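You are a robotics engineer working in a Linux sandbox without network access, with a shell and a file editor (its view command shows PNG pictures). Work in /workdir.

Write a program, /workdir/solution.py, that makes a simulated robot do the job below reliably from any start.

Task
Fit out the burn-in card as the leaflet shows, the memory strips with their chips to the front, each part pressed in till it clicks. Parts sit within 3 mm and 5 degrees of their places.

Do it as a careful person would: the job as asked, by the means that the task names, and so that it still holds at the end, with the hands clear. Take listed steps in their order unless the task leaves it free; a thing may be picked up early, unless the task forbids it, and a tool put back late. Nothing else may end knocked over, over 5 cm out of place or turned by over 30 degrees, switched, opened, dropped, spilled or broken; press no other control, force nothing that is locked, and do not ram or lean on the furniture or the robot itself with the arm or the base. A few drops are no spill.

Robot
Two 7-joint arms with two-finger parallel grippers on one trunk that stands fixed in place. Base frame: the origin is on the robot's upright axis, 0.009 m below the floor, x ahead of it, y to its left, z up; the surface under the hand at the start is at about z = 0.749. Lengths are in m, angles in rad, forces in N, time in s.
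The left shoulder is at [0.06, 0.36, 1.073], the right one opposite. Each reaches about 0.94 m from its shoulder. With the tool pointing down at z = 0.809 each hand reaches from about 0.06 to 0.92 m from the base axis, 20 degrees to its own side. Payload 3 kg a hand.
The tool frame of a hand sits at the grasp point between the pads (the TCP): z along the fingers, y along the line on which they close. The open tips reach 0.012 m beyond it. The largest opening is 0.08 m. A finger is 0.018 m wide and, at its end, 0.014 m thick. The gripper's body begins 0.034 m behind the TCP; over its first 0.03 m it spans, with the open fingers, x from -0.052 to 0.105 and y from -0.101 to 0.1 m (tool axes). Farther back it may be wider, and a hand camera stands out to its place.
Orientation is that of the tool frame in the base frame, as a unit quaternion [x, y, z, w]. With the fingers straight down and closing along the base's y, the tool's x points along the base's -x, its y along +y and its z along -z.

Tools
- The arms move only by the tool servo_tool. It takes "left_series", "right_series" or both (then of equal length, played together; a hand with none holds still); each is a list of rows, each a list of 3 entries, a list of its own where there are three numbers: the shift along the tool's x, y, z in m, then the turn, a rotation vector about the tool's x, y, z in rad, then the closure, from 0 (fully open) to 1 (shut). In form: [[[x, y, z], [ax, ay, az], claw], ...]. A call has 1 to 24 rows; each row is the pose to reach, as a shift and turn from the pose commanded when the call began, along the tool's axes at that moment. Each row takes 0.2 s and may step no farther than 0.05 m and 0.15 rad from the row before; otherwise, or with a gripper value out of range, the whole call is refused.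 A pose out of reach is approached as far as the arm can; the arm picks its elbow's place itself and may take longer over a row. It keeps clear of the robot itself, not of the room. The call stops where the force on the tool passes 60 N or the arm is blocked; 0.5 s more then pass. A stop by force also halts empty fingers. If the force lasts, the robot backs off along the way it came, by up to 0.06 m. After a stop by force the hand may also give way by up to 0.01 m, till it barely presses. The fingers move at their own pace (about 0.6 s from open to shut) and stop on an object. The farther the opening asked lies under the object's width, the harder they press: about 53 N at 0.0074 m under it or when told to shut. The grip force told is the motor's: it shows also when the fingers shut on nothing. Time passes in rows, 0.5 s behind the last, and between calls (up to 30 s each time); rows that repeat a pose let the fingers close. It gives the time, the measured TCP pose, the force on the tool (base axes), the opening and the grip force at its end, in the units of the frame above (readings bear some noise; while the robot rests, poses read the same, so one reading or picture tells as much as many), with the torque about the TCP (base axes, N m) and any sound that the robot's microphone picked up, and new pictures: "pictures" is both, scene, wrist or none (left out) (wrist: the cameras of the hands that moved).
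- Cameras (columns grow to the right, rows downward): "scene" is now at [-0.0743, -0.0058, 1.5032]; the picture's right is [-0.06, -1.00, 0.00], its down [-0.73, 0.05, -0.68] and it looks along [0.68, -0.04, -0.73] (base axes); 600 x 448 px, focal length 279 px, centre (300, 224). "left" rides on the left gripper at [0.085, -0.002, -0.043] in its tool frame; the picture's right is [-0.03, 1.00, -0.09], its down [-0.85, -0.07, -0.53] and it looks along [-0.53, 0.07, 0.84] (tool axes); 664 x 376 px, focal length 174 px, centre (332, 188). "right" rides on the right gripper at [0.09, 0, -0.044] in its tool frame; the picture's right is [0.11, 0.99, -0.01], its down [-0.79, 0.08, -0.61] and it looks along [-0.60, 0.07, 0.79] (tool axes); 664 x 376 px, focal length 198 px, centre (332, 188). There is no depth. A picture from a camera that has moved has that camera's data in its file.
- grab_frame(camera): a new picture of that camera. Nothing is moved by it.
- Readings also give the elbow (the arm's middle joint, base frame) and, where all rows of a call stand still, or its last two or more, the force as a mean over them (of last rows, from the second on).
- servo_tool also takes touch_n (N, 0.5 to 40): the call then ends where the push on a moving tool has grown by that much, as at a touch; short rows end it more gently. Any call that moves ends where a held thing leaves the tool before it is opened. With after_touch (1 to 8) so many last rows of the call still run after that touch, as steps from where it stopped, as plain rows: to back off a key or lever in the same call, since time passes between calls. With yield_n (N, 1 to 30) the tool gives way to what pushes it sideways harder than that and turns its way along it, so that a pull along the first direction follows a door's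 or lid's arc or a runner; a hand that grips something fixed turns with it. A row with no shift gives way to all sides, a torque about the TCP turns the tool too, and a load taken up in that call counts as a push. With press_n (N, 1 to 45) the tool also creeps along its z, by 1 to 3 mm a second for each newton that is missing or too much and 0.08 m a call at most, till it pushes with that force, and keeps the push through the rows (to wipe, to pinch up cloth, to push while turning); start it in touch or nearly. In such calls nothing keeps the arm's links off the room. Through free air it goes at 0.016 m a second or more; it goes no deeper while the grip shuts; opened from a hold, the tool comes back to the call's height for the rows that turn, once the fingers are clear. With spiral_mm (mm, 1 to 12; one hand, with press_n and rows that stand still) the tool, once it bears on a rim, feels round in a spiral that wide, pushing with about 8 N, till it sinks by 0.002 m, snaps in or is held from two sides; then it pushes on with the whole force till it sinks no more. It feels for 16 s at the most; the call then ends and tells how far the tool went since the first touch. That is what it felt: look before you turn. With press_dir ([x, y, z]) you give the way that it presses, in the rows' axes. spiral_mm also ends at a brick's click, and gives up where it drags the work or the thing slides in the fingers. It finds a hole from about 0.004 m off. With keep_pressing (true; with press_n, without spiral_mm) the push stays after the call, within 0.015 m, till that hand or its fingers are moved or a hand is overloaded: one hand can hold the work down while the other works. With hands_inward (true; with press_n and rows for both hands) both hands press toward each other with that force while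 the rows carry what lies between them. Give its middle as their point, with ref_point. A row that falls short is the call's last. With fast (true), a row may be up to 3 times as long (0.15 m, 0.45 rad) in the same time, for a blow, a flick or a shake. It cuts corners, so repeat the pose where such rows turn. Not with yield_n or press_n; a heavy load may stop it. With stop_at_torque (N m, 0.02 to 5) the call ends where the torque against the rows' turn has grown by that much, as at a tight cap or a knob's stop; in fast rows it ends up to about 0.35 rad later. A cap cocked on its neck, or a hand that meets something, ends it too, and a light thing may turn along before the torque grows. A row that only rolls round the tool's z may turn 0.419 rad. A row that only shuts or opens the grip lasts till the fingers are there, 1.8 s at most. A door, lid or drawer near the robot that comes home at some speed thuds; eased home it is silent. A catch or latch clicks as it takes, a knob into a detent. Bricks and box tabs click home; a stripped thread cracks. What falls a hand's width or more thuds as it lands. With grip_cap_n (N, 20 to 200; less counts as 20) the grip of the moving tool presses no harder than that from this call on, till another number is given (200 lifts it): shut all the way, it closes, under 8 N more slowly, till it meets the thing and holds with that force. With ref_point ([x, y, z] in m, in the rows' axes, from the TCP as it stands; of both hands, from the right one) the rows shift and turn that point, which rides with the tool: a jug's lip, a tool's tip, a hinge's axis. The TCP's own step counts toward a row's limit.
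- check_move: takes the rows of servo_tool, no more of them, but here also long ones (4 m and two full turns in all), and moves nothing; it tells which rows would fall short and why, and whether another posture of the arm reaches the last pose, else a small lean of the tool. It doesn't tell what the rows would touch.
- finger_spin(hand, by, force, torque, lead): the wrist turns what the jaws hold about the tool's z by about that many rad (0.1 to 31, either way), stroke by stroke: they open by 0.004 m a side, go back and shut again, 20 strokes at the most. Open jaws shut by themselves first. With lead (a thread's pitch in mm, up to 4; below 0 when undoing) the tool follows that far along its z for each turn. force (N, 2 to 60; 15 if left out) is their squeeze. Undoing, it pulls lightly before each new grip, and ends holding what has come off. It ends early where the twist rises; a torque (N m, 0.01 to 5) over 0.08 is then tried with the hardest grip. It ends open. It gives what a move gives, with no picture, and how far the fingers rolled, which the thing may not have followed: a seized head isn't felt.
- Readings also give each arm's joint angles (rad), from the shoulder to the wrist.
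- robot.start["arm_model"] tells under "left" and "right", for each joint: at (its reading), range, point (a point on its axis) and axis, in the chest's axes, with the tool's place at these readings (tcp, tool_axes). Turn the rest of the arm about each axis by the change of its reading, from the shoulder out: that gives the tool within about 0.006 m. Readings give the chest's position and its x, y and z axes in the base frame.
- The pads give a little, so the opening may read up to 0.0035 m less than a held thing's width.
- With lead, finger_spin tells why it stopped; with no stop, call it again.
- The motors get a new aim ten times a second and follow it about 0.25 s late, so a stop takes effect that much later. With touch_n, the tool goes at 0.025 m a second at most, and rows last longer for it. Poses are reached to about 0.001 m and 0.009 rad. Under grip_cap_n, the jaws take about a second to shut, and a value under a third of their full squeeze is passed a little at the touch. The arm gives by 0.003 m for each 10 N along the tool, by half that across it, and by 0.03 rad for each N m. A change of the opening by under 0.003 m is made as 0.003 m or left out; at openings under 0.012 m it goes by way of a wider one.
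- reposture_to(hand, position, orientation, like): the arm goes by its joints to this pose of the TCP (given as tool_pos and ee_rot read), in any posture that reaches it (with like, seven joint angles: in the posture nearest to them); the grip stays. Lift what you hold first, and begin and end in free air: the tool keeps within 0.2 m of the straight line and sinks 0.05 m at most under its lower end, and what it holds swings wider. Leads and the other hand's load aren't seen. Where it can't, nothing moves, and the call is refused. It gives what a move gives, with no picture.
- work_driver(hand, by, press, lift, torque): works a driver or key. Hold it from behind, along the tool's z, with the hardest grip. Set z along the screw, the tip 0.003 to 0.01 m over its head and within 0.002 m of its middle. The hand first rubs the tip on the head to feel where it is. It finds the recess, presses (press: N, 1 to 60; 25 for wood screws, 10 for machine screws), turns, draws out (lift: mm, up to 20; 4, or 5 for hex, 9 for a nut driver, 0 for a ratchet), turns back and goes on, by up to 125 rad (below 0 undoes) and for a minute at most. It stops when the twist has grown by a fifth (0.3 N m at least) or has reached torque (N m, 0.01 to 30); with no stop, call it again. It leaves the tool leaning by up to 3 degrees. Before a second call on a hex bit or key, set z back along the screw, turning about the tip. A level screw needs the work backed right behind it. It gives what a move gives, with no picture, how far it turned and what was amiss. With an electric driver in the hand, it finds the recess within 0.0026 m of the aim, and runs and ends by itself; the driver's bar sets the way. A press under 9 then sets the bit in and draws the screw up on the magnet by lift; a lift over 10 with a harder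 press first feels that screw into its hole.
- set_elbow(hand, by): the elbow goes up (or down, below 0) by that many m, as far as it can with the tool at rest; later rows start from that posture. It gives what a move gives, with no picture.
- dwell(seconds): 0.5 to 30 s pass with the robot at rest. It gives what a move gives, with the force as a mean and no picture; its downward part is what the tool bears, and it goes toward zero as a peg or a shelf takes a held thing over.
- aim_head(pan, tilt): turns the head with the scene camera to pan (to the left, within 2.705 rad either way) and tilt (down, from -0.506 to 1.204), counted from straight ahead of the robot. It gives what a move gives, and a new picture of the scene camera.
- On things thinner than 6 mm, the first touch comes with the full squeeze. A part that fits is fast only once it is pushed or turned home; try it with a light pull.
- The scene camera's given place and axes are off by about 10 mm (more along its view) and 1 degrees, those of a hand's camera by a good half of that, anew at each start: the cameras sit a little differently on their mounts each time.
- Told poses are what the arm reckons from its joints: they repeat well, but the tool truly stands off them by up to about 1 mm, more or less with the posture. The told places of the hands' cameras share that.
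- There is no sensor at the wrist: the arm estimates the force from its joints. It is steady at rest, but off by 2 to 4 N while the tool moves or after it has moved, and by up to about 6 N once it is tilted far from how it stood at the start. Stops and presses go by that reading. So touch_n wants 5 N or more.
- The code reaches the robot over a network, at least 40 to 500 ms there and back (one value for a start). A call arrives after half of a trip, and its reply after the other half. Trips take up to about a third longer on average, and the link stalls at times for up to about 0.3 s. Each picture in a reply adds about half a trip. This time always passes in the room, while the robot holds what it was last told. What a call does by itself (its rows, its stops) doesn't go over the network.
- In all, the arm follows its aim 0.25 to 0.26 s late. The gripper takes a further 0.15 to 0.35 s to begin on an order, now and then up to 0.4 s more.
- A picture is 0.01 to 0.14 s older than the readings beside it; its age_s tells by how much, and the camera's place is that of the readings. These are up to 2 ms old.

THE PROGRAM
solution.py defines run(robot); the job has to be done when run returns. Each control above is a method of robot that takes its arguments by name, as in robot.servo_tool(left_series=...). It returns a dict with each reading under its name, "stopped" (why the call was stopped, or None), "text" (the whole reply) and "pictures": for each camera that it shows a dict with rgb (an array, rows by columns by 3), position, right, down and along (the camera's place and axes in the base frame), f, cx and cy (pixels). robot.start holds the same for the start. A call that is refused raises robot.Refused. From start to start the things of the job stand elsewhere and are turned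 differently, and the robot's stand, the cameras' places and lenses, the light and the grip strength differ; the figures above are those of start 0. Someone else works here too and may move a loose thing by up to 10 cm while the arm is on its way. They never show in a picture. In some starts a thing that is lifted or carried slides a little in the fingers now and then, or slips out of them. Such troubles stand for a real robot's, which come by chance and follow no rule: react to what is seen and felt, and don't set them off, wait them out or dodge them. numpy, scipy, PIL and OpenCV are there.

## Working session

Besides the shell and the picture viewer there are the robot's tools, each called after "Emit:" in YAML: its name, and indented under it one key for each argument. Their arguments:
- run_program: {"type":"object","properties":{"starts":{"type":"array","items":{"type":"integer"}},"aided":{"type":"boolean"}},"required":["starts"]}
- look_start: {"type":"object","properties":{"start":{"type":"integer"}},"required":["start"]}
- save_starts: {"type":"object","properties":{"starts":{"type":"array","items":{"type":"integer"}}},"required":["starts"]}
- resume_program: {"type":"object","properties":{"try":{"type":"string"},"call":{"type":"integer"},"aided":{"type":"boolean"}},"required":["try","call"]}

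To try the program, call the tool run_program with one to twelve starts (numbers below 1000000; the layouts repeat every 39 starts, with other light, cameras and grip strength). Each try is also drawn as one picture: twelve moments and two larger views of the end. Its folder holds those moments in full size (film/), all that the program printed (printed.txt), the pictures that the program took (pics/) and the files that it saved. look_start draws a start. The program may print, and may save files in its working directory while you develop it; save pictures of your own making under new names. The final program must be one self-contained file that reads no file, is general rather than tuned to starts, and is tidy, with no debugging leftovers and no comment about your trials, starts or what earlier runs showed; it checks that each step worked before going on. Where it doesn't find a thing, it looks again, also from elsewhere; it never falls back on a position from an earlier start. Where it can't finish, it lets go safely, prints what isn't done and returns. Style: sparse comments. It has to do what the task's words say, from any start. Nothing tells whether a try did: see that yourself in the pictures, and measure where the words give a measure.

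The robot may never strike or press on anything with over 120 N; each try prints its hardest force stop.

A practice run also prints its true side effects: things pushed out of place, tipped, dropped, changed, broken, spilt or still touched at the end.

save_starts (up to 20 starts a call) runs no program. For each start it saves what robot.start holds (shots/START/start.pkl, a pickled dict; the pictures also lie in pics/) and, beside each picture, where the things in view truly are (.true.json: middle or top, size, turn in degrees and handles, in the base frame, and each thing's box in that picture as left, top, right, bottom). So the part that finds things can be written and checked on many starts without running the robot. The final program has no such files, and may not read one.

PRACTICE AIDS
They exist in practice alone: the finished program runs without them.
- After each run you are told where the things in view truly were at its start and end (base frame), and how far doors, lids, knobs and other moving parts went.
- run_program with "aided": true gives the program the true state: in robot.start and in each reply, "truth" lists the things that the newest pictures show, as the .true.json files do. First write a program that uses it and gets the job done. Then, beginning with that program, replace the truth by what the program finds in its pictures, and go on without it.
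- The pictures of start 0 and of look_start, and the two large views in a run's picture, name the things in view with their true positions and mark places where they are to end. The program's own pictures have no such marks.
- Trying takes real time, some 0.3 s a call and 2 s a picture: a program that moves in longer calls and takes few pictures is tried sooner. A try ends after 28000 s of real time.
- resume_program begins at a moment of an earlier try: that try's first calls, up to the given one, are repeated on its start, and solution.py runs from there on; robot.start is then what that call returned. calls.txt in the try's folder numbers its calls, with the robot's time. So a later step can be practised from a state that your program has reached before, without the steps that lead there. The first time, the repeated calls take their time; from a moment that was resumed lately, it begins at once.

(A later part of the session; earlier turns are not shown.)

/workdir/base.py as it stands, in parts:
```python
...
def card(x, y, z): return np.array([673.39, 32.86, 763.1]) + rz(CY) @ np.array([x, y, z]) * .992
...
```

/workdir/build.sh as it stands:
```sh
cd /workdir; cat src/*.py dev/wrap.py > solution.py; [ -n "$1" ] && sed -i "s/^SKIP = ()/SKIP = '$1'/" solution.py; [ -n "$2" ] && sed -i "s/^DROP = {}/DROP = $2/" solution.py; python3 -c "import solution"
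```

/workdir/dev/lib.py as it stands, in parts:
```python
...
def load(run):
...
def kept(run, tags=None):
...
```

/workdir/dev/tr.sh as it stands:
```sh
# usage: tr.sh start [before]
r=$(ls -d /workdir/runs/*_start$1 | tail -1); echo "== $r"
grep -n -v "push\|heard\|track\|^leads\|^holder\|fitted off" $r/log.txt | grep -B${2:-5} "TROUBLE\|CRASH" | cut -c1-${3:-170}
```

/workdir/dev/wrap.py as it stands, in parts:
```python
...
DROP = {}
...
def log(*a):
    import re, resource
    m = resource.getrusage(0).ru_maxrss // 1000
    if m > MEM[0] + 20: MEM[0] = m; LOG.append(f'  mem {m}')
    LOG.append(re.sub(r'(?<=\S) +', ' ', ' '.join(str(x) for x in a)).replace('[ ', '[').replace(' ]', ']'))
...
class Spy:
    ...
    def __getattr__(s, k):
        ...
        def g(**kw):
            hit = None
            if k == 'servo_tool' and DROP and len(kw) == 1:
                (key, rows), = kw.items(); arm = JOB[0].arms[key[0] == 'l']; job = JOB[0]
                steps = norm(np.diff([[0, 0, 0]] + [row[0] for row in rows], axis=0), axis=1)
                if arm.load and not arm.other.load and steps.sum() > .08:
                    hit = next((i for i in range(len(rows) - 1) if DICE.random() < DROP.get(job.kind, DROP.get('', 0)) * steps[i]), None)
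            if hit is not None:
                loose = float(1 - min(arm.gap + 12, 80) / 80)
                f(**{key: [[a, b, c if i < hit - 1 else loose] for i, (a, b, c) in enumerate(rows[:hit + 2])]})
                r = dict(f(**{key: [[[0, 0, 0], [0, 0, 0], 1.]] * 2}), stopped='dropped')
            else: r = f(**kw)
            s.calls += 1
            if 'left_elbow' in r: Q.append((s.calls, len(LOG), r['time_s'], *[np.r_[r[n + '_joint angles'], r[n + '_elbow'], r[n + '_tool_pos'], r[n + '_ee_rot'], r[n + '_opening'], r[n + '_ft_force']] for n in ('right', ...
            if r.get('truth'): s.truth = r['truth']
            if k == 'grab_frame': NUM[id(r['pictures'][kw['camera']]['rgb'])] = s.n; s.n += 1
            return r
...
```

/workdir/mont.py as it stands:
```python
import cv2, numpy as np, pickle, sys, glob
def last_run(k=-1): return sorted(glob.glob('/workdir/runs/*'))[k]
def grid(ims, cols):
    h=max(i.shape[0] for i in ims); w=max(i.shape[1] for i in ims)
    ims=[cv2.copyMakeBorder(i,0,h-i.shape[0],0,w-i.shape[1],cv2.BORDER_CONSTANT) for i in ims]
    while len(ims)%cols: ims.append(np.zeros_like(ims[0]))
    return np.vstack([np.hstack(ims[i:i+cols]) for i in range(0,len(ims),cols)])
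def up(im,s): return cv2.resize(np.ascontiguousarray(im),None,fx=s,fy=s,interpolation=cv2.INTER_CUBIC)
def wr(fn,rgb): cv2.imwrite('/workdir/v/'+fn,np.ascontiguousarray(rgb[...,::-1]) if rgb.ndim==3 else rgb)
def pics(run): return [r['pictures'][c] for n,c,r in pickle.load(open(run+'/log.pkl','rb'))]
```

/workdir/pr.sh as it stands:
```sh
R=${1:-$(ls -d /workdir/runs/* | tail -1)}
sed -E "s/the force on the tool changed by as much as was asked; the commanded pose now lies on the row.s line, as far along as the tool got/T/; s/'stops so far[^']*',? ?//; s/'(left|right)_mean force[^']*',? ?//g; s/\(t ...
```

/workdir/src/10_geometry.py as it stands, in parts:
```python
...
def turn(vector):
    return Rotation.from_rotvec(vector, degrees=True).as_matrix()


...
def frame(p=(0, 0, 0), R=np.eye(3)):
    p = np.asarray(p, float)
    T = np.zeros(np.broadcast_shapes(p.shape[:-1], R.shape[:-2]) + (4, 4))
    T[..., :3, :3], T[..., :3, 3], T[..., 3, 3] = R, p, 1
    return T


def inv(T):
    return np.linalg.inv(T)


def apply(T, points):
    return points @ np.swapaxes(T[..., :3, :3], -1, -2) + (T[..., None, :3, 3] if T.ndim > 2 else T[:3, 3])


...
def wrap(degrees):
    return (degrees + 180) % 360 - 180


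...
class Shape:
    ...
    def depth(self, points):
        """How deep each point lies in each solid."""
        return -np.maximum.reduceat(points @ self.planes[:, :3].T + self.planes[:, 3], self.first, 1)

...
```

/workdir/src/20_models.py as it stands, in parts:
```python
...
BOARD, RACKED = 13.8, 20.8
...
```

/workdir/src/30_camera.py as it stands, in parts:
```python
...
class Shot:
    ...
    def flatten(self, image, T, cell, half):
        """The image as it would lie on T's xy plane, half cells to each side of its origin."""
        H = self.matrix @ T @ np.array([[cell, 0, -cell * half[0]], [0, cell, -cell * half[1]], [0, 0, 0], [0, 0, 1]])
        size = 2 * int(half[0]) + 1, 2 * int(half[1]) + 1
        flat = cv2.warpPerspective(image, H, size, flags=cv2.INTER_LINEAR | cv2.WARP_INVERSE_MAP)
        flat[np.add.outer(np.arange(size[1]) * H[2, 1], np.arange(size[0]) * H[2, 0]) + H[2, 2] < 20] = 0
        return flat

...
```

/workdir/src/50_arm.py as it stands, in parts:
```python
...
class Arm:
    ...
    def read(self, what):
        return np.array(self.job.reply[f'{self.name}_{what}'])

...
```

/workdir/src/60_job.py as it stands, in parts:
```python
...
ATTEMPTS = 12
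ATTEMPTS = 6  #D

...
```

View /workdir/v/a.png

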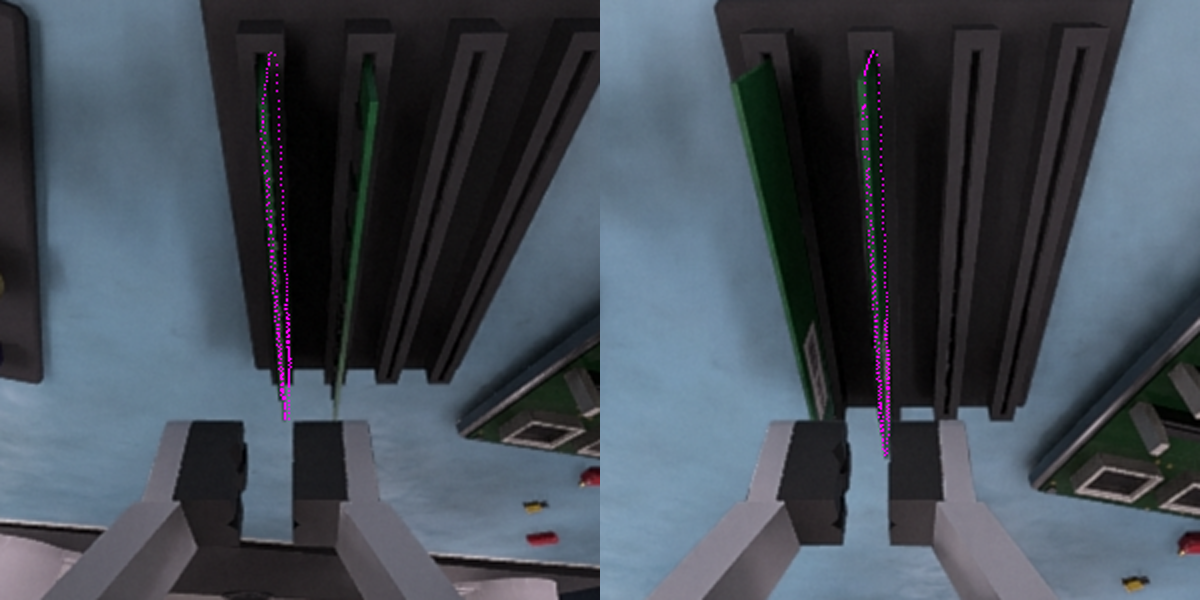

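```bash
cd /workdir; python3 - <<'E'
import glob,re,numpy as np
rows=[]
for f in sorted(glob.glob('runs/02[0-9]*/log.txt')):
    L=open(f).read().split('\n'); kind=None
    for i,l in enumerate(L):
        if re.match(r'^(strip|relay|fuse|flash|sink|link) ',l): kind=l.split()[0]
        m=re.match(r'  down (\w+) (\S+) \[(.*)\]',l)
        if m:
            nxt=' '.join(L[i+1:i+4]); rows.append((f[5:17],kind,m[1],float(m[2]),[float(x) for x in m[3].split()],'limit' in nxt,'missed' in nxt))
z=np.array([r[4][2] for r in rows if r[2]=='False' and r[3]==0]); print(len(z),np.histogram(z,range(-5,10))[0])
for r in rows:
    if r[5] or r[6] or (r[2]=='False' and (r[4][2]>4.5 or r[3])): print(r)
E
grep -h "limit at" runs/02[3-8]*/log.txt | sed 's/(the readings.*//; s/the force on the tool passed its//' | cut -c1-100
```

```text
228 [ 0  0  4 14 48 74 41 29 12  4  1  1  0  0]
('020_start3/l', 'strip', 'True', 0.6, [-0.5, 1.1, 2.0], False, True)
('020_start3/l', 'strip', 'True', 1.3, [-0.8, -1.9, -1.9], True, False)
('020_start3/l', 'strip', 'True', 1.1, [0.7, -1.4, 0.7], False, True)
('020_start3/l', 'fuse', 'True', -3.0, [-4.4, 0.1, 6.3], False, True)
('023_start9/l', 'strip', 'False', 3.0, [0.3, 0.5, -1.2], False, False)
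('024_start13/', 'fuse', 'True', -3.0, [1.5, -0.1, -0.7], False, True)
('024_start13/', 'fuse', 'True', -3.0, [-0.5, -0.4, 0.3], False, True)
('024_start13/', 'flash', 'False', 0.0, [3.2, -2.5, 5.2], False, False)
('025_start17/', 'strip', 'True', -3.0, [-2.9, -0.2, -0.1], False, True)
('025_start17/', 'strip', 'False', 0.0, [-1.6, -1.1, 0.8], False, True)
('026_start46/', None, 'False', 0.0, [1.2, -1.5, 4.7], False, False)
('026_start52/', None, 'False', 0.0, [-0.9, 1.0, 4.6], False, False)
('026_start52/', None, 'False', 0.0, [-0.6, 0.7, 4.7], False, False)
('027_start46/', 'strip', 'True', -3.0, [-2.1, -2.4, 5.2], False, True)
('027_start46/', 'strip', 'True', -3.0, [-1.7, -0.4, 3.9], False, True)
('027_start46/', 'strip', 'True', -3.0, [0.0, 0.8, 5.2], False, True)
('027_start46/', 'strip', 'True', -3.0, [0.6, -1.3, 5.0], True, True)
('028_start19/', 'strip', 'False', 0.0, [-0.9, 1.8, 6.8], True, True)
('028_start42/', 'strip', 'False', 0.0, [-0.2, -1.5, 2.0], False, True)
('028_start55/', 'strip', 'False', 6.6, [0.5, 1.1, 2.2], False, False)
! right [720. -67. 779.] stopped in row 4 (right hand):  limit at 60 N 
! left [528. -28. 792.] stopped in row 2 (right hand):  limit at 60 N 
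! left [677. 36. 756.] stopped in row 4 (left hand):  limit at 103 N 
! left [678. 36. 766.] stopped in row 6 (left hand):  limit at 92 N 
! right [552. 56. 748.] stopped in row 1 (right hand):  limit at 78 N 
! left [613. 207. 785.] stopped in row 1 (left hand):  limit at 60 N 
```

```bash
cd /workdir; bash build.sh
```

```text
(no output)
```

Emit:
run_program:
  starts: [15,16,17,19]
  aided: true

```text
start 15: the program ran to its end; ended at 1556 s after 1010 calls; force stops 0; side effects: none; picture: runs/029_start15/film.png
truly, at the start (base frame, m): memory strip middle [0.575, 0.134, 0.771], turned -26.0 degrees; memory strip middle [0.564, 0.113, 0.771], turned -26.0 degrees; memory strip middle [0.554, 0.092, 0.771], turned -26.0 degrees; memory strip middle [0.544, 0.07, 0.771], turned -26.0 degrees; flash carrier middle [0.512, -0.387, 0.76], turned -22.0 degrees; flash carrier middle [0.753, -0.303, 0.76], turned -169.0 degrees; heat sink middle [0.746, -0.156, 0.76], turned -72.0 degrees; orange relay middle [0.442, -0.257, 0.757], turned -11.0 degrees; blade fuse middle [0.73, -0.432, 0.752], turned 99.0 degrees; blade fuse middle [0.756, -0.369, 0.752], turned -42.0 degrees; bias link middle [0.391, -0.246, 0.754], turned 144.0 degrees; bias link middle [0.737, -0.223, 0.754], turned 42.0 degrees; scorched contact block middle [0.537, -0.471, 0.763], turned -96.0 degrees; plug holder middle [0.609, -0.313, 0.757], turned -96.0 degrees; spare part pad middle [0.537, -0.471, 0.752], turned -96.0 degrees; cube sensor middle [0.618, 0.194, 0.767], turned -112.0 degrees
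truly, at the end (base frame, m): memory strip middle [0.681, -0.111, 0.78], turned -97.0 degrees; memory strip middle [0.608, -0.102, 0.781], turned -97.0 degrees; memory strip middle [0.632, -0.105, 0.78], turned -97.0 degrees; memory strip middle [0.657, -0.108, 0.781], turned -97.0 degrees; flash carrier middle [0.563, -0.093, 0.776], turned 83.0 degrees; flash carrier middle [0.568, -0.044, 0.776], turned -97.0 degrees; heat sink middle [0.557, -0.142, 0.776], turned -97.0 degrees; orange relay middle [0.66, -0.213, 0.779], turned 83.0 degrees; blade fuse middle [0.623, -0.208, 0.774], turned -96.0 degrees; blade fuse middle [0.596, -0.205, 0.774], turned 83.0 degrees; bias link middle [0.539, -0.193, 0.777], turned 83.0 degrees; bias link middle [0.566, -0.196, 0.777], turned 84.0 degrees; scorched contact block middle [0.537, -0.471, 0.763], turned -96.0 degrees; spare part pad middle [0.537, -0.471, 0.752], turned -96.0 degrees; socket thumb nut middle [0.587, -0.628, 0.809], turned -51.0 degrees; fixture plate middle [0.587, 0.401, 0.807], turned -67.0 degrees
fitted 12 calls 1010 pics 252 mem 629 cpu 147 ["it can't be fitted as it is held"]

start 16: the program ran to its end; ended at 1648 s after 1073 calls; force stops 0; side effects: none; picture: runs/029_start16/film.png
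truly, at the start (base frame, m): memory strip middle [0.676, 0.281, 0.77], turned 0.0 degrees; memory strip middle [0.673, 0.249, 0.77], turned -3.0 degrees; memory strip middle [0.671, 0.226, 0.77], turned -3.0 degrees; memory strip middle [0.67, 0.204, 0.77], turned -3.0 degrees; flash carrier middle [0.814, -0.235, 0.76], turned 63.0 degrees; flash carrier middle [0.538, -0.18, 0.76], turned 130.0 degrees; heat sink middle [0.482, -0.043, 0.76], turned -64.0 degrees; orange relay middle [0.415, -0.04, 0.757], turned 121.0 degrees; blade fuse middle [0.501, 0.032, 0.752], turned -123.0 degrees; blade fuse middle [0.667, -0.232, 0.752], turned 11.0 degrees; bias link middle [0.796, -0.04, 0.754], turned 17.0 degrees; bias link middle [0.867, -0.174, 0.754], turned 97.0 degrees; spacer sleeve middle [0.665, 0.362, 0.79], turned -88.0 degrees; clamp thumb nut middle [0.605, 0.359, 0.764], turned -88.0 degrees; spacer sleeve middle [0.662, 0.416, 0.79], turned -88.0 degrees; memory strip holder middle [0.672, 0.239, 0.758], turned -93.0 degrees
truly, at the end (base frame, m): memory strip middle [0.705, 0.063, 0.78], turned -95.0 degrees; memory strip middle [0.634, 0.069, 0.78], turned -95.0 degrees; memory strip middle [0.658, 0.067, 0.78], turned -95.0 degrees; memory strip middle [0.681, 0.065, 0.78], turned -95.0 degrees; flash carrier middle [0.594, 0.125, 0.775], turned -95.0 degrees; flash carrier middle [0.59, 0.077, 0.775], turned 85.0 degrees; heat sink middle [0.585, 0.03, 0.775], turned 84.0 degrees; orange relay middle [0.687, -0.037, 0.779], turned 84.0 degrees; blade fuse middle [0.651, -0.033, 0.774], turned 85.0 degrees; blade fuse middle [0.625, -0.031, 0.774], turned 85.0 degrees; bias link middle [0.569, -0.02, 0.777], turned 85.0 degrees; bias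 link middle [0.596, -0.022, 0.777], turned 85.0 degrees; fixture plate middle [0.519, 0.579, 0.803], turned -84.0 degrees; round sensor middle [0.545, 0.41, 0.77], turned -88.0 degrees; socket thumb nut middle [0.669, -0.441, 0.817], turned -82.0 degrees; socket thumb nut middle [0.68, -0.521, 0.817], turned -82.0 degrees
fitted 12 calls 1073 pics 288 mem 649 cpu 175 ["it can't be fitted as it is held", 'it was moved', "it wasn't found where a hand can take it", 'it has to be laid in the open first']

start 17: the program ran to its end; ended at 1363 s after 855 calls; force stops 0; side effects: none; picture: runs/029_start17/film.png
truly, at the start (base frame, m): memory strip middle [0.636, 0.249, 0.76], turned -16.0 degrees; memory strip middle [0.629, 0.226, 0.76], turned -16.0 degrees; memory strip middle [0.623, 0.204, 0.76], turned -16.0 degrees; memory strip middle [0.616, 0.181, 0.76], turned -16.0 degrees; flash carrier middle [0.778, -0.151, 0.752], turned -110.0 degrees; flash carrier middle [0.709, -0.137, 0.755], turned -35.0 degrees; heat sink middle [0.799, -0.21, 0.75], turned 152.0 degrees; orange relay middle [0.528, 0.123, 0.747], turned -147.0 degrees; blade fuse middle [0.602, -0.285, 0.741], turned -174.0 degrees; blade fuse middle [0.508, -0.061, 0.741], turned -72.0 degrees; bias link middle [0.734, -0.289, 0.743], turned 149.0 degrees; bias link middle [0.526, 0.045, 0.743], turned -151.0 degrees; plug holder middle [0.663, -0.182, 0.746], turned -92.0 degrees; scorched contact block middle [0.632, -0.361, 0.753], turned -109.0 degrees; spare part pad middle [0.632, -0.361, 0.742]; socket thumb nut middle [0.553, -0.471, 0.803], turned -47.0 degrees
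truly, at the end (base frame, m): memory strip middle [0.659, 0.031, 0.77], turned -84.0 degrees; memory strip middle [0.684, 0.034, 0.77], turned -84.0 degrees; memory strip middle [0.708, 0.037, 0.769], turned -83.0 degrees; memory strip middle [0.732, 0.039, 0.769], turned -84.0 degrees; flash carrier middle [0.614, 0.03, 0.765], turned -83.0 degrees; flash carrier middle [0.609, 0.078, 0.765], turned -84.0 degrees; heat sink middle [0.62, -0.018, 0.765], turned 96.0 degrees; orange relay middle [0.734, -0.063, 0.768], turned -84.0 degrees; blade fuse middle [0.671, -0.07, 0.763], turned 97.0 degrees; blade fuse middle [0.698, -0.068, 0.763], turned 96.0 degrees; bias link middle [0.613, -0.071, 0.766], turned 96.0 degrees; bias link middle [0.641, -0.068, 0.767], turned 96.0 degrees; socket thumb nut middle [0.553, -0.471, 0.803], turned -47.0 degrees; pressure plate middle [0.579, -0.499, 0.791], turned -47.0 degrees; socket thumb nut middle [0.606, -0.527, 0.803], turned -47.0 degrees; guide frame middle [0.579, -0.499, 0.776], turned -47.0 degrees
fitted 12 calls 855 pics 219 mem 628 cpu 121 []

start 19: the program ran to its end; ended at 1973 s after 1095 calls; force stops 0; side effects: none; picture: runs/029_start19/film.png
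truly, at the start (base frame, m): memory strip middle [0.609, 0.21, 0.766], turned -159.0 degrees; memory strip middle [0.617, 0.19, 0.766], turned -159.0 degrees; memory strip middle [0.625, 0.169, 0.766], turned -159.0 degrees; memory strip middle [0.633, 0.148, 0.766], turned -159.0 degrees; flash carrier middle [0.736, -0.161, 0.756], turned -179.0 degrees; flash carrier middle [0.731, 0.033, 0.756], turned 77.0 degrees; heat sink middle [0.75, -0.11, 0.756], turned -40.0 degrees; orange relay middle [0.763, -0.23, 0.754], turned -153.0 degrees; blade fuse middle [0.734, -0.064, 0.748], turned -124.0 degrees; blade fuse middle [0.418, -0.082, 0.748], turned -128.0 degrees; bias link middle [0.342, -0.161, 0.75], turned 146.0 degrees; bias link middle [0.49, -0.072, 0.75], turned 112.0 degrees; cube sensor middle [0.517, 0.306, 0.762], turned -92.0 degrees; round sensor middle [0.519, 0.356, 0.767], turned -92.0 degrees; clamp thumb nut middle [0.572, 0.302, 0.761], turned -92.0 degrees; spacer sleeve middle [0.63, 0.301, 0.786], turned -92.0 degrees
truly, at the end (base frame, m): memory strip middle [0.669, 0.006, 0.775], turned -87.0 degrees; memory strip middle [0.646, 0.005, 0.775], turned -87.0 degrees; memory strip middle [0.6, 0.002, 0.775], turned -87.0 degrees; memory strip middle [0.623, 0.003, 0.775], turned -87.0 degrees; flash carrier middle [0.554, 0.05, 0.771], turned -87.0 degrees; flash carrier middle [0.556, 0.003, 0.771], turned 94.0 degrees; heat sink middle [0.559, -0.043, 0.771], turned -87.0 degrees; orange relay middle [0.666, -0.092, 0.774], turned 94.0 degrees; blade fuse middle [0.606, -0.096, 0.77], turned 94.0 degrees; blade fuse middle [0.631, -0.094, 0.77], turned 93.0 degrees; bias link middle [0.576, -0.092, 0.772], turned 93.0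 degrees; bias link middle [0.55, -0.093, 0.772], turned 94.0 degrees; fixture plate middle [0.488, 0.514, 0.801], turned -139.0 degrees; socket thumb nut middle [0.647, -0.483, 0.805], turned -93.0 degrees; socket thumb nut middle [0.644, -0.553, 0.805], turned -93.0 degrees; pressure plate middle [0.646, -0.518, 0.794], turned -93.0 degrees
fitted 12 calls 1095 pics 258 mem 618 cpu 135 ['it has to be laid in the open first']
```

```bash
cd /workdir; bash dev/tr.sh 16 7 150; bash build.sh "strip" "{'':0.9}"
```

```text
== /workdir/runs/029_start16
197:  locate [482.13 -43.03 760.24] 0.68 off [-0.1 0. -0.2] yaw -0 tilt 0/0
198:  pick left 1.7 w 27 tilt 10 grip [-0.96 0. 5.42] off [-0.1 0. -0.2] yaw -0 tilt 0/0
199:  confirm [0.06 -0.28 0.44 0.43] 0.67
200:  down False 0.0 [-0.6 -0.3 0.4]
201:  closed 27.0 27.0 68.6 [-0.5 -0.2 0.4]
202:  seat cost [inf inf]
203:  offers [None, None, None, None, None, None] 0
204:TROUBLE it can't be fitted as it is held
205:sink (24, -52, 5.9) t 1019.6
206:  locate [452.13 63.32 760.83] 0.61 off [0.9 -0.3 -0.8] yaw -0 tilt 0/0
207:  pick right 1.8 w 27 tilt 0 grip [0. 0. 8.] off [0.9 -0.3 -0.8] yaw -0 tilt 0/0
208:  confirm [0.16 -0.21 -0.02 -0.01] 0.01
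209:TROUBLE it was moved
210:sink (24, -52, 5.9) t 1071.5
211:  locate [455.09 81.52 786.73] 0.12 off [-36.1 27.5 -26.7] yaw -74 tilt 0/149
212:  locate [504.99 -42.68 781.52] 0.08 off [-86. 151.7 -21.5] yaw 72 tilt 0/141
213:  locate [808.53 -227.25 766.29] 0.0 off [-389.5 336.3 -6.3] yaw -69 tilt 0/90
214:  locate [542.45 -178.06 783.03] 0.05 off [-123.5 287.1 -23.] yaw 84 tilt 0/130
215:  locate [642.18 30.46 767.15] 0.24 off [-223.2 78.5 -7.2] yaw 80 tilt 0/30
216:  locate [501.44 -45.02 778.71] 0.01 off [-82.4 154. -18.7] yaw 64 tilt 0/130
217:TROUBLE it wasn't found where a hand can take it
--
255:  pressed True [0.6 0.3 1.7 0.3 0.1 -0.1]
257:link (77, -64, 9.5) t 1477.0
258:  locate [797.58 -44.61 753.7] 0.73 off [-0.3 0.2 0.3] yaw 0 tilt 90/90
259:  pick right 14.7 rough w 29 tilt 12 grip [2.79 -10.96 -4.22] off [-0.3 0.2 0.3] yaw 0 tilt 90/90
260:  confirm [0.55 -0.29 -0.02 0.2] 0.71
261:  down True -3.0 [-0.6 1.3 0.]
262:  closed 28.5 25.5 68.2 [-0.6 1.3 -0.1]
263:TROUBLE it has to be laid in the open first
```

```bash
cd /workdir; sed -i 's/^ATTEMPTS = 6  #D/ATTEMPTS = 9  #D/' src/60_job.py; bash build.sh "" "{'strip':0,'':0.8}"
```

```text
(no output)
```

Emit:
run_program:
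  starts: [18,40,44,49]
  aided: true

```text
start 18: the program ran to its end; ended at 2221 s after 1309 calls; force stops 0; side effects: none; picture: runs/030_start18/film.png
truly, at the start (base frame, m): memory strip middle [0.716, 0.171, 0.757], turned -48.0 degrees; memory strip middle [0.701, 0.157, 0.757], turned 132.0 degrees; memory strip middle [0.684, 0.142, 0.757], turned 132.0 degrees; memory strip middle [0.667, 0.126, 0.757], turned 132.0 degrees; flash carrier middle [0.681, -0.371, 0.747], turned -22.0 degrees; flash carrier middle [0.765, -0.411, 0.747], turned -119.0 degrees; heat sink middle [0.842, -0.221, 0.747], turned 78.0 degrees; orange relay middle [0.507, -0.196, 0.745], turned -178.0 degrees; blade fuse middle [0.503, -0.1, 0.739], turned 70.0 degrees; blade fuse middle [0.547, -0.142, 0.739], turned 65.0 degrees; bias link middle [0.576, -0.064, 0.741], turned -140.0 degrees; bias link middle [0.777, -0.219, 0.745], turned 134.0 degrees; scorched contact block middle [0.572, -0.378, 0.752], turned -59.0 degrees; spare part pad middle [0.572, -0.378, 0.74]; socket thumb nut middle [0.6, -0.503, 0.804], turned -55.0 degrees; plug holder middle [0.684, -0.245, 0.744], turned -111.0 degrees
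truly, at the end (base frame, m): memory strip middle [0.733, -0.043, 0.767], turned -99.0 degrees; memory strip middle [0.757, -0.047, 0.767], turned -99.0 degrees; memory strip middle [0.78, -0.051, 0.767], turned -100.0 degrees; memory strip middle [0.803, -0.055, 0.767], turned -100.0 degrees; flash carrier middle [0.69, -0.032, 0.762], turned -99.0 degrees; flash carrier middle [0.698, 0.014, 0.762], turned 81.0 degrees; heat sink middle [0.683, -0.079, 0.762], turned -99.0 degrees; orange relay middle [0.779, -0.152, 0.766], turned -99.0 degrees; blade fuse middle [0.743, -0.146, 0.761], turned 81.0 degrees; blade fuse middle [0.718, -0.142, 0.761], turned 80.0 degrees; bias link middle [0.689, -0.131, 0.763], turned 81.0 degrees; bias link middle [0.663, -0.127, 0.764], turned -100.0 degrees; socket thumb nut middle [0.6, -0.503, 0.804], turned -55.0 degrees; pressure plate middle [0.623, -0.536, 0.792], turned -55.0 degrees; socket thumb nut middle [0.646, -0.569, 0.804], turned -55.0 degrees; guide frame middle [0.623, -0.536, 0.776], turned -55.0 degrees
fitted 12 calls 1306 pics 361 mem 598 cpu 188 ["it can't be fitted as it is held", 'it slipped out of the fingers', 'it slipped out of the fingers', 'it slipped out of the fingers']

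start 40: the program ran to its end; ended at 2630 s after 1510 calls; force stops 0; side effects: none; picture: runs/030_start40/film.png
truly, at the start (base frame, m): memory strip middle [0.557, 0.323, 0.757], turned 28.0 degrees; memory strip middle [0.568, 0.302, 0.757], turned 28.0 degrees; memory strip middle [0.578, 0.284, 0.757], turned -152.0 degrees; memory strip middle [0.59, 0.263, 0.757], turned -152.0 degrees; flash carrier middle [0.773, 0.092, 0.747], turned 40.0 degrees; flash carrier middle [0.799, -0.067, 0.747], turned -3.0 degrees; heat sink middle [0.713, -0.134, 0.753], turned 159.0 degrees; orange relay middle [0.716, -0.039, 0.748], turned 125.0 degrees; blade fuse middle [0.803, 0.163, 0.738], turned -77.0 degrees; blade fuse middle [0.702, -0.195, 0.738], turned 157.0 degrees; bias link middle [0.802, -0.01, 0.741], turned 170.0 degrees; bias link middle [0.49, -0.096, 0.741], turned -163.0 degrees; memory strip holder middle [0.573, 0.293, 0.744], turned -62.0 degrees; scorched contact block middle [0.624, -0.253, 0.75], turned -85.0 degrees; spare part pad middle [0.624, -0.253, 0.739], turned -85.0 degrees; plug holder middle [0.66, -0.103, 0.744], turned -88.0 degrees
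truly, at the end (base frame, m): memory strip middle [0.702, 0.134, 0.767], turned -85.0 degrees; memory strip middle [0.653, 0.129, 0.767], turned -85.0 degrees; memory strip middle [0.628, 0.127, 0.768], turned -85.0 degrees; memory strip middle [0.677, 0.132, 0.767], turned -85.0 degrees; flash carrier middle [0.582, 0.127, 0.762], turned 95.0 degrees; flash carrier middle [0.578, 0.176, 0.762], turned 95.0 degrees; heat sink middle [0.587, 0.078, 0.762], turned 95.0 degrees; orange relay middle [0.702, 0.03, 0.766], turned 95.0 degrees; blade fuse middle [0.638, 0.024, 0.761], turned 96.0 degrees; blade fuse middle [0.665, 0.027, 0.761], turned 95.0 degrees; bias link middle [0.58, 0.025, 0.764], turned -85.0 degrees; bias link middle [0.608, 0.027, 0.765], turned 95.0 degrees; round sensor middle [0.578, 0.475, 0.757], turned -93.0 degrees; cube sensor middle [0.576, 0.423, 0.754], turned -93.0 degrees; clamp thumb nut middle [0.637, 0.474, 0.751], turned -93.0 degrees; fixture plate middle [0.529, 0.64, 0.791], turned -68.0 degrees
fitted 12 calls 1507 pics 416 mem 636 cpu 202 ['it has to be laid in the open first', 'it slipped out of the fingers', 'it has to be laid in the open first', 'it slipped out of the fingers', 'it has to be laid in the open first', 'it slipped out of the fingers', 'it has to be laid in the open first']

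start 44: the program ran to its end; ended at 2649 s after 1749 calls; force stops 0; side effects: none; picture: runs/030_start44/film.png
truly, at the start (base frame, m): memory strip middle [0.686, 0.318, 0.768], turned 177.0 degrees; memory strip middle [0.684, 0.294, 0.768], turned 177.0 degrees; memory strip middle [0.683, 0.271, 0.768], turned 177.0 degrees; memory strip middle [0.682, 0.247, 0.768], turned 177.0 degrees; flash carrier middle [0.706, -0.233, 0.757], turned 52.0 degrees; flash carrier middle [0.839, 0.016, 0.757], turned -135.0 degrees; heat sink middle [0.793, -0.068, 0.757], turned -132.0 degrees; orange relay middle [0.782, -0.198, 0.754], turned 66.0 degrees; blade fuse middle [0.655, -0.229, 0.749], turned -115.0 degrees; blade fuse middle [0.689, -0.309, 0.749], turned -143.0 degrees; bias link middle [0.645, -0.079, 0.757], turned -16.0 degrees; bias link middle [0.589, -0.207, 0.751], turned -17.0 degrees; scorched contact block middle [0.585, -0.287, 0.76], turned -99.0 degrees; plug holder middle [0.652, -0.133, 0.754], turned -100.0 degrees; spare part pad middle [0.585, -0.287, 0.749], turned -99.0 degrees; memory strip holder middle [0.684, 0.281, 0.755], turned -93.0 degrees
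truly, at the end (base frame, m): memory strip middle [0.762, 0.078, 0.777], turned -98.0 degrees; memory strip middle [0.688, 0.088, 0.777], turned -98.0 degrees; memory strip middle [0.713, 0.085, 0.777], turned -98.0 degrees; memory strip middle [0.737, 0.081, 0.777], turned -98.0 degrees; flash carrier middle [0.651, 0.147, 0.773], turned 82.0 degrees; flash carrier middle [0.644, 0.098, 0.773], turned 82.0 degrees; heat sink middle [0.637, 0.05, 0.773], turned -98.0 degrees; orange relay middle [0.738, -0.023, 0.776], turned 82.0 degrees; blade fuse middle [0.675, -0.014, 0.771], turned -98.0 degrees; blade fuse middle [0.701, -0.018, 0.771], turned 82.0 degrees; bias link middle [0.618, -0.001, 0.774], turned -98.0 degrees; bias link middle [0.645, -0.004, 0.774], turned 82.0 degrees; socket thumb nut middle [0.58, -0.45, 0.805], turned -154.0 degrees; pressure plate middle [0.612, -0.434, 0.794], turned -154.0 degrees; guide frame middle [0.612, -0.434, 0.781], turned -154.0 degrees; socket board middle [0.612, -0.434, 0.775], turned -154.0 degrees
fitted 12 calls 1748 pics 491 mem 624 cpu 249 ['it slipped out of the fingers', 'it has to be laid in the open first', 'it slipped out of the fingers', 'it has to be laid in the open first', 'it slipped out of the fingers', 'it has to be laid in the open first', 'it slipped out of the fingers', 'it slipped out of the fingers']

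start 49: the program ran to its end; ended at 2645 s after 1773 calls; force stops 1, the hardest at 69 N; side effects: none; picture: runs/030_start49/film.png
truly, at the start (base frame, m): memory strip middle [0.64, 0.42, 0.755], turned -152.0 degrees; memory strip middle [0.651, 0.399, 0.755], turned -152.0 degrees; memory strip middle [0.663, 0.378, 0.755], turned -152.0 degrees; memory strip middle [0.674, 0.357, 0.755], turned -152.0 degrees; flash carrier middle [0.454, 0.157, 0.744], turned 54.0 degrees; flash carrier middle [0.799, -0.132, 0.744], turned -162.0 degrees; heat sink middle [0.762, 0.189, 0.744], turned 163.0 degrees; orange relay middle [0.751, 0.003, 0.741], turned 11.0 degrees; blade fuse middle [0.727, -0.117, 0.74], turned 56.0 degrees; blade fuse middle [0.48, -0.008, 0.736], turned -165.0 degrees; bias link middle [0.655, 0.024, 0.738], turned -63.0 degrees; bias link middle [0.507, -0.051, 0.741], turned -160.0 degrees; cube sensor middle [0.508, 0.447, 0.751], turned -71.0 degrees; clamp thumb nut middle [0.565, 0.464, 0.748], turned -71.0 degrees; spacer sleeve middle [0.623, 0.485, 0.776], turned -71.0 degrees; plug holder middle [0.628, -0.077, 0.741], turned -79.0 degrees
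truly, at the end (base frame, m): memory strip middle [0.593, 0.178, 0.764], turned -70.0 degrees; memory strip middle [0.616, 0.186, 0.764], turned -70.0 degrees; memory strip middle [0.64, 0.194, 0.765], turned -70.0 degrees; memory strip middle [0.663, 0.203, 0.764], turned -70.0 degrees; flash carrier middle [0.531, 0.213, 0.76], turned 110.0 degrees; flash carrier middle [0.548, 0.166, 0.76], turned -70.0 degrees; heat sink middle [0.565, 0.119, 0.76], turned 110.0 degrees; orange relay middle [0.689, 0.101, 0.763], turned 110.0 degrees; blade fuse middle [0.629, 0.079, 0.758], turned 110.0 degrees; blade fuse middle [0.654, 0.089, 0.758], turned 110.0 degrees; bias link middle [0.571, 0.065, 0.761], turned 109.0 degrees; bias link middle [0.598, 0.075, 0.761], turned 110.0 degrees; spacer sleeve middle [0.605, 0.538, 0.776], turned -71.0 degrees; spacer sleeve middle [0.623, 0.485, 0.776], turned -71.0 degrees; socket thumb nut middle [0.633, -0.411, 0.801], turned -74.0 degrees; peg board middle [0.556, 0.492, 0.744], turned -71.0 degrees
fitted 12 calls 1769 pics 477 mem 641 cpu 262 ['it has to be laid in the open first', 'it slipped out of the fingers', 'it slipped out of the fingers', 'it slipped out of the fingers', 'it has to be laid in the open first', 'it slipped out of the fingers', 'something is in the way of the fingers', 'it slipped out of the fingers']
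```

```bash
cd /workdir; grep -v "mem" runs/030_start49/log.txt | grep -B10 -A4 "limit at" | cut -c1-170; grep -v "mem\|track\|push" runs/030_start49/log.txt | grep -B5 -A5 "in the way" | cut -c1-150; grep -v "mem\|track\|push" runs/030_start18/log.txt | grep -B7 "can't be fitted" | cut -c1-150;  grep -v "mem\|track\|push" runs/029_start15/log.txt | grep -B7 "can't be fitted" | cut -c1-150
```

```text
  track [-0.04 -0.09 -0.16 0.02] [0.47 0.48 0.48]
  touch (0, 0) [-1.9 -0. 6.1 -0.2 0.1 -0.3] [0.9 1.6 0.9] off [0.5 -1.2 -1.4] yaw 0 tilt 3/0
  touch (0, -1.2) [-3. -0.9 7.4 -0.2 -0.1 -0.3] [1.2 1.3 1.] off [1.6 -1.4 -1.7] yaw 0 tilt 3/0
  touch (0, 1.2) [-0.9 0.3 6.2 -0.2 -0.2 -0.1] [-1.6 0.2 0.6] off [0.5 -1.6 -1.5] yaw -0 tilt 3/0
  touch (1.2, 0) [1.1 -1.6 7.9 -0. 0.4 0.3] [2. -0.3 -1.5] off [0.6 -1.7 -2.2] yaw 0 tilt 2/0
  touch (-1.2, 0) [-0.2 0.1 6.7 -0. 0.4 0.3] [0.1 1.3 -1.2] off [0.9 -1.4 -2.] yaw 0 tilt 2/0
  touch (0, 0) [0.2 -0.5 7.1 -0. 0.4 0.3] [-0.9 0.3 -1.3] off [0.5 -0.8 -1.4] yaw 0 tilt 1/0
   push [1.4 -0.8 6.4] [-3. 1. 12.] 6.8
   push [2.3 -1.2 10.2] [-2. 2. 18.] 6.6
  heard snap
! left [624. 83. 762.] stopped in row 5 (left hand): the force on the tool passed its limit at 69 N (the readings are from after the stop); the commanded pose is now the 
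   push [0. 0. 0.] [1. -1. -1.] 1.7
  pressed True [-0.8 1.2 1.7 0.1 -0.3 0.3]
  fitted off [-0.4 -0.3 -0.4] yaw 1 tilt 0/0
flash (-76, -52, 7.3) t 2024.7
leads [([762.0, 189.0], 0.79), ([556.0, -119.0], 0.2), ([619.0, -109.0], 0.18), ([528.0, 241.0], 0.27), ([630.0, 347.0], 0.25), ([615.0, 151.0], 0.45)
  locate [762.98 192.34 745.14] 0.56 off [-1. -3.3 -1.1] yaw -1 tilt 0/0
  pick left 4.5 w 28 tilt 0 grip [0. 0. 8.] off [-1. -3.3 -1.1] yaw -1 tilt 0/0
  confirm [-0.08 0.31 0.04 -0.88] 0.64
  down False 14.4 [-1.2 -2.1 0.]
TROUBLE something is in the way of the fingers
sink (24, -52, 5.9) t 2217.8
  locate [762.32 186.89 744.37] 0.76 off [-0.3 0.1 -0.4] yaw -0 tilt 0/0
  pick left 8.1 w 28 tilt 10 grip [2.22 0. 12.61] off [-0.3 0.1 -0.4] yaw -0 tilt 0/0
  confirm [0.32 0.23 0.13 -0.05] 0.71
  down False 0.0 [0.7 -0.6 0.5]
  pick left 16.7 w 2 tilt 0 grip [0. 0. 14.5] off [0.3 0.3 -0.8] yaw -1 tilt 3/0
  confirm [-0.14 0.09 -0. -0.65] 0.58
  down False 0.0 [1.3 -1.4 1.2]
  closed 2.3 1.6 60.6 [1.9 -1.8 1.5]
  change 0.0
  seat cost [inf]
  offers [None, None, None, None, None, None] 0
TROUBLE it can't be fitted as it is held
  locate [754.26 -370.43 751.16] 0.66 off [-0.5 -1. 1.] yaw 0 tilt 87/87
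  pick right 12.9 w 18 tilt 3 grip [0. 10. 4.] off [-0.5 -1. 1.] yaw 0 tilt 87/87
  confirm [0.21 0.68 0.03 0.04] 0.62
  down True -3.0 [1. 1. 5.4]
  closed 18.1 17.5 39.9 [-2.1 2.4 6.]
  seat cost [inf inf]
  offers [None, None, None, None, None, None] 0
TROUBLE it can't be fitted as it is held
```

```bash
cd /workdir; ls; ls v | head -50; ls shots | head -30; python3 -c "
import json,glob
for f in glob.glob('shots/15/pics/*scene*.true.json'):
    d=json.load(open(f)); 
    L=d if isinstance(d,list) else d.get('things',d)
    print([(t['name'],[round(x,2) for x in t.get('centre',[])]) for t in L if 'leaf' in t['name'] or 'card' in t['name']])
"
```

```text
base.py
build.sh
cal0.pkl
cal0.py
dev
mont.py
o.py
pics
pr.sh
runs
shots
solution.py
src
start0
t.py
tr.py
v
a.png
b.png
t.png
0
1
10
11
12
13
14
15
16
17
18
19
2
3
4
5
6
7
8
9
[]
```

```bash
cd /workdir; cd dev; cat > t.py <<'E'
from lib import *
ims=[]
for r in sorted(glob.glob('../runs/029*')+glob.glob('../runs/030*')):
    scale,K=kept(r,['survey']); shots,_,card,_,_=K[0]
    T=card@frame([0,260,-BOARD])@frame(R=turn(X*180))
    best=None
    for s in shots:
        v,u=np.indices(s.open.shape); st=np.maximum(-np.dstack([u,v,s.open*0+1])@inv(s.matrix[:,:3])[2],0)*s.open
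        f=s.flatten(np.dstack([s.rgb,st]).astype(np.float32),T,1.6,(230,110))
        best=f if best is None else np.where(f[...,3:]>best[...,3:],f,best)
    ims.append(best[...,:3].astype(np.uint8))
wr('a.png',grid(ims,3))
E
python3 t.py
```

```text
(no output)
```

View /workdir/v/a.png

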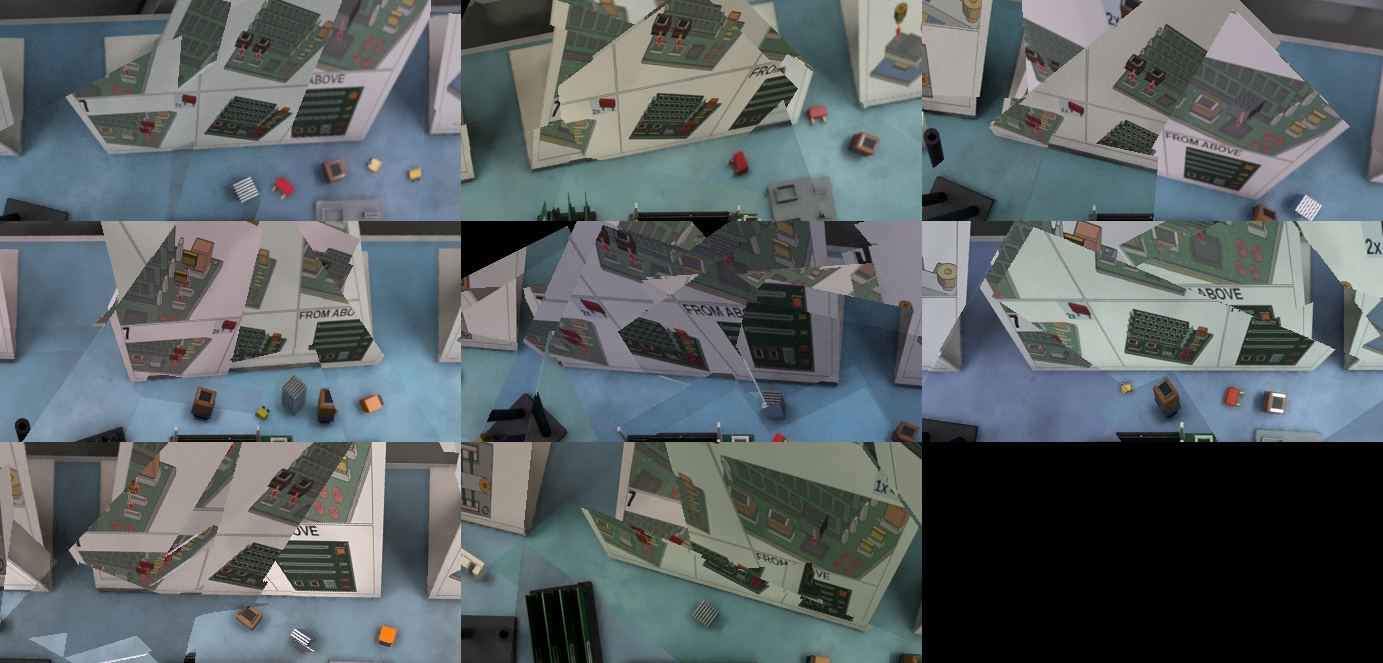

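```bash
cd /workdir; python3 - <<'E'
import glob,re,numpy as np
for f in sorted(glob.glob('runs/02[0-4]*/log.txt')+glob.glob('runs/01[6-9]*/log.txt')+glob.glob('runs/029*/log.txt')):
    L=[l for l in open(f).read().split('\n') if 'heard' not in l and not l.startswith(('!','check','  mem'))]; kind=None; out=[]
    for i,l in enumerate(L):
        if l.startswith('cal right'): c=np.array(re.search(r'\[(.*?)\]',l)[1].split(),float)
        if re.match(r'^(strip|relay|fuse|flash|sink|link) ',l): kind=l.split()[0]
        if 'lost at' in l: out.append(f"{kind}{(np.array(re.search(r'\[(.*?)\]',l)[1].split(),float)-c).round().astype(int).tolist()}{L[i-1].split()[0]}")
    if out: print(f[5:17],' '.join(out))
E
```

```text
022_start2/l sink[-215, 441, 321]->
022_start4/l strip[45, 18, 71]track
023_start11/ fuse[-180, -26, 58]meeting fuse[-136, -93, 52]meeting
023_start6/l sink[-183, -18, 107]pressed link[-102, -64, 75]->
023_start8/l fuse[-31, -61, 89]seat fuse[13, -269, 53]meeting
023_start9/l strip[-101, -19, 95]touch fuse[-33, -70, 82]-> flash[-179, -47, 104]touch sink[114, -185, 53]seat
024_start9/l relay[-180, -45, 107]touch flash[-157, -37, 54]seat sink[111, -180, 55]seat link[-187, -54, 54]meeting
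```

```bash
cd /workdir; python3 - <<'E'
s=open('dev/wrap.py').read()
s=s.replace("DROP.get('', 0)) * steps[i]), None)","DROP.get('', 0)) * steps[i] * (not DROP.get('over') or job.bench.exact.depth(apply(arm.aim, np.array(rows[i + 1][0]) * 1000) * [1, 1, 0]) > job.bench.table + 2) * (DROPS.count(job.mouth) < DROP.get('most', 9))), None)")
s=s.replace("                loose = float(","                DROPS.append(job.mouth)\n                loose = float(")
s=s.replace("DICE = ","DROPS = []\nDICE = ")
open('dev/wrap.py','w').write(s)
E
bash build.sh "" "{'':4,'over':1,'most':1}"
```

```text
(no output)
```

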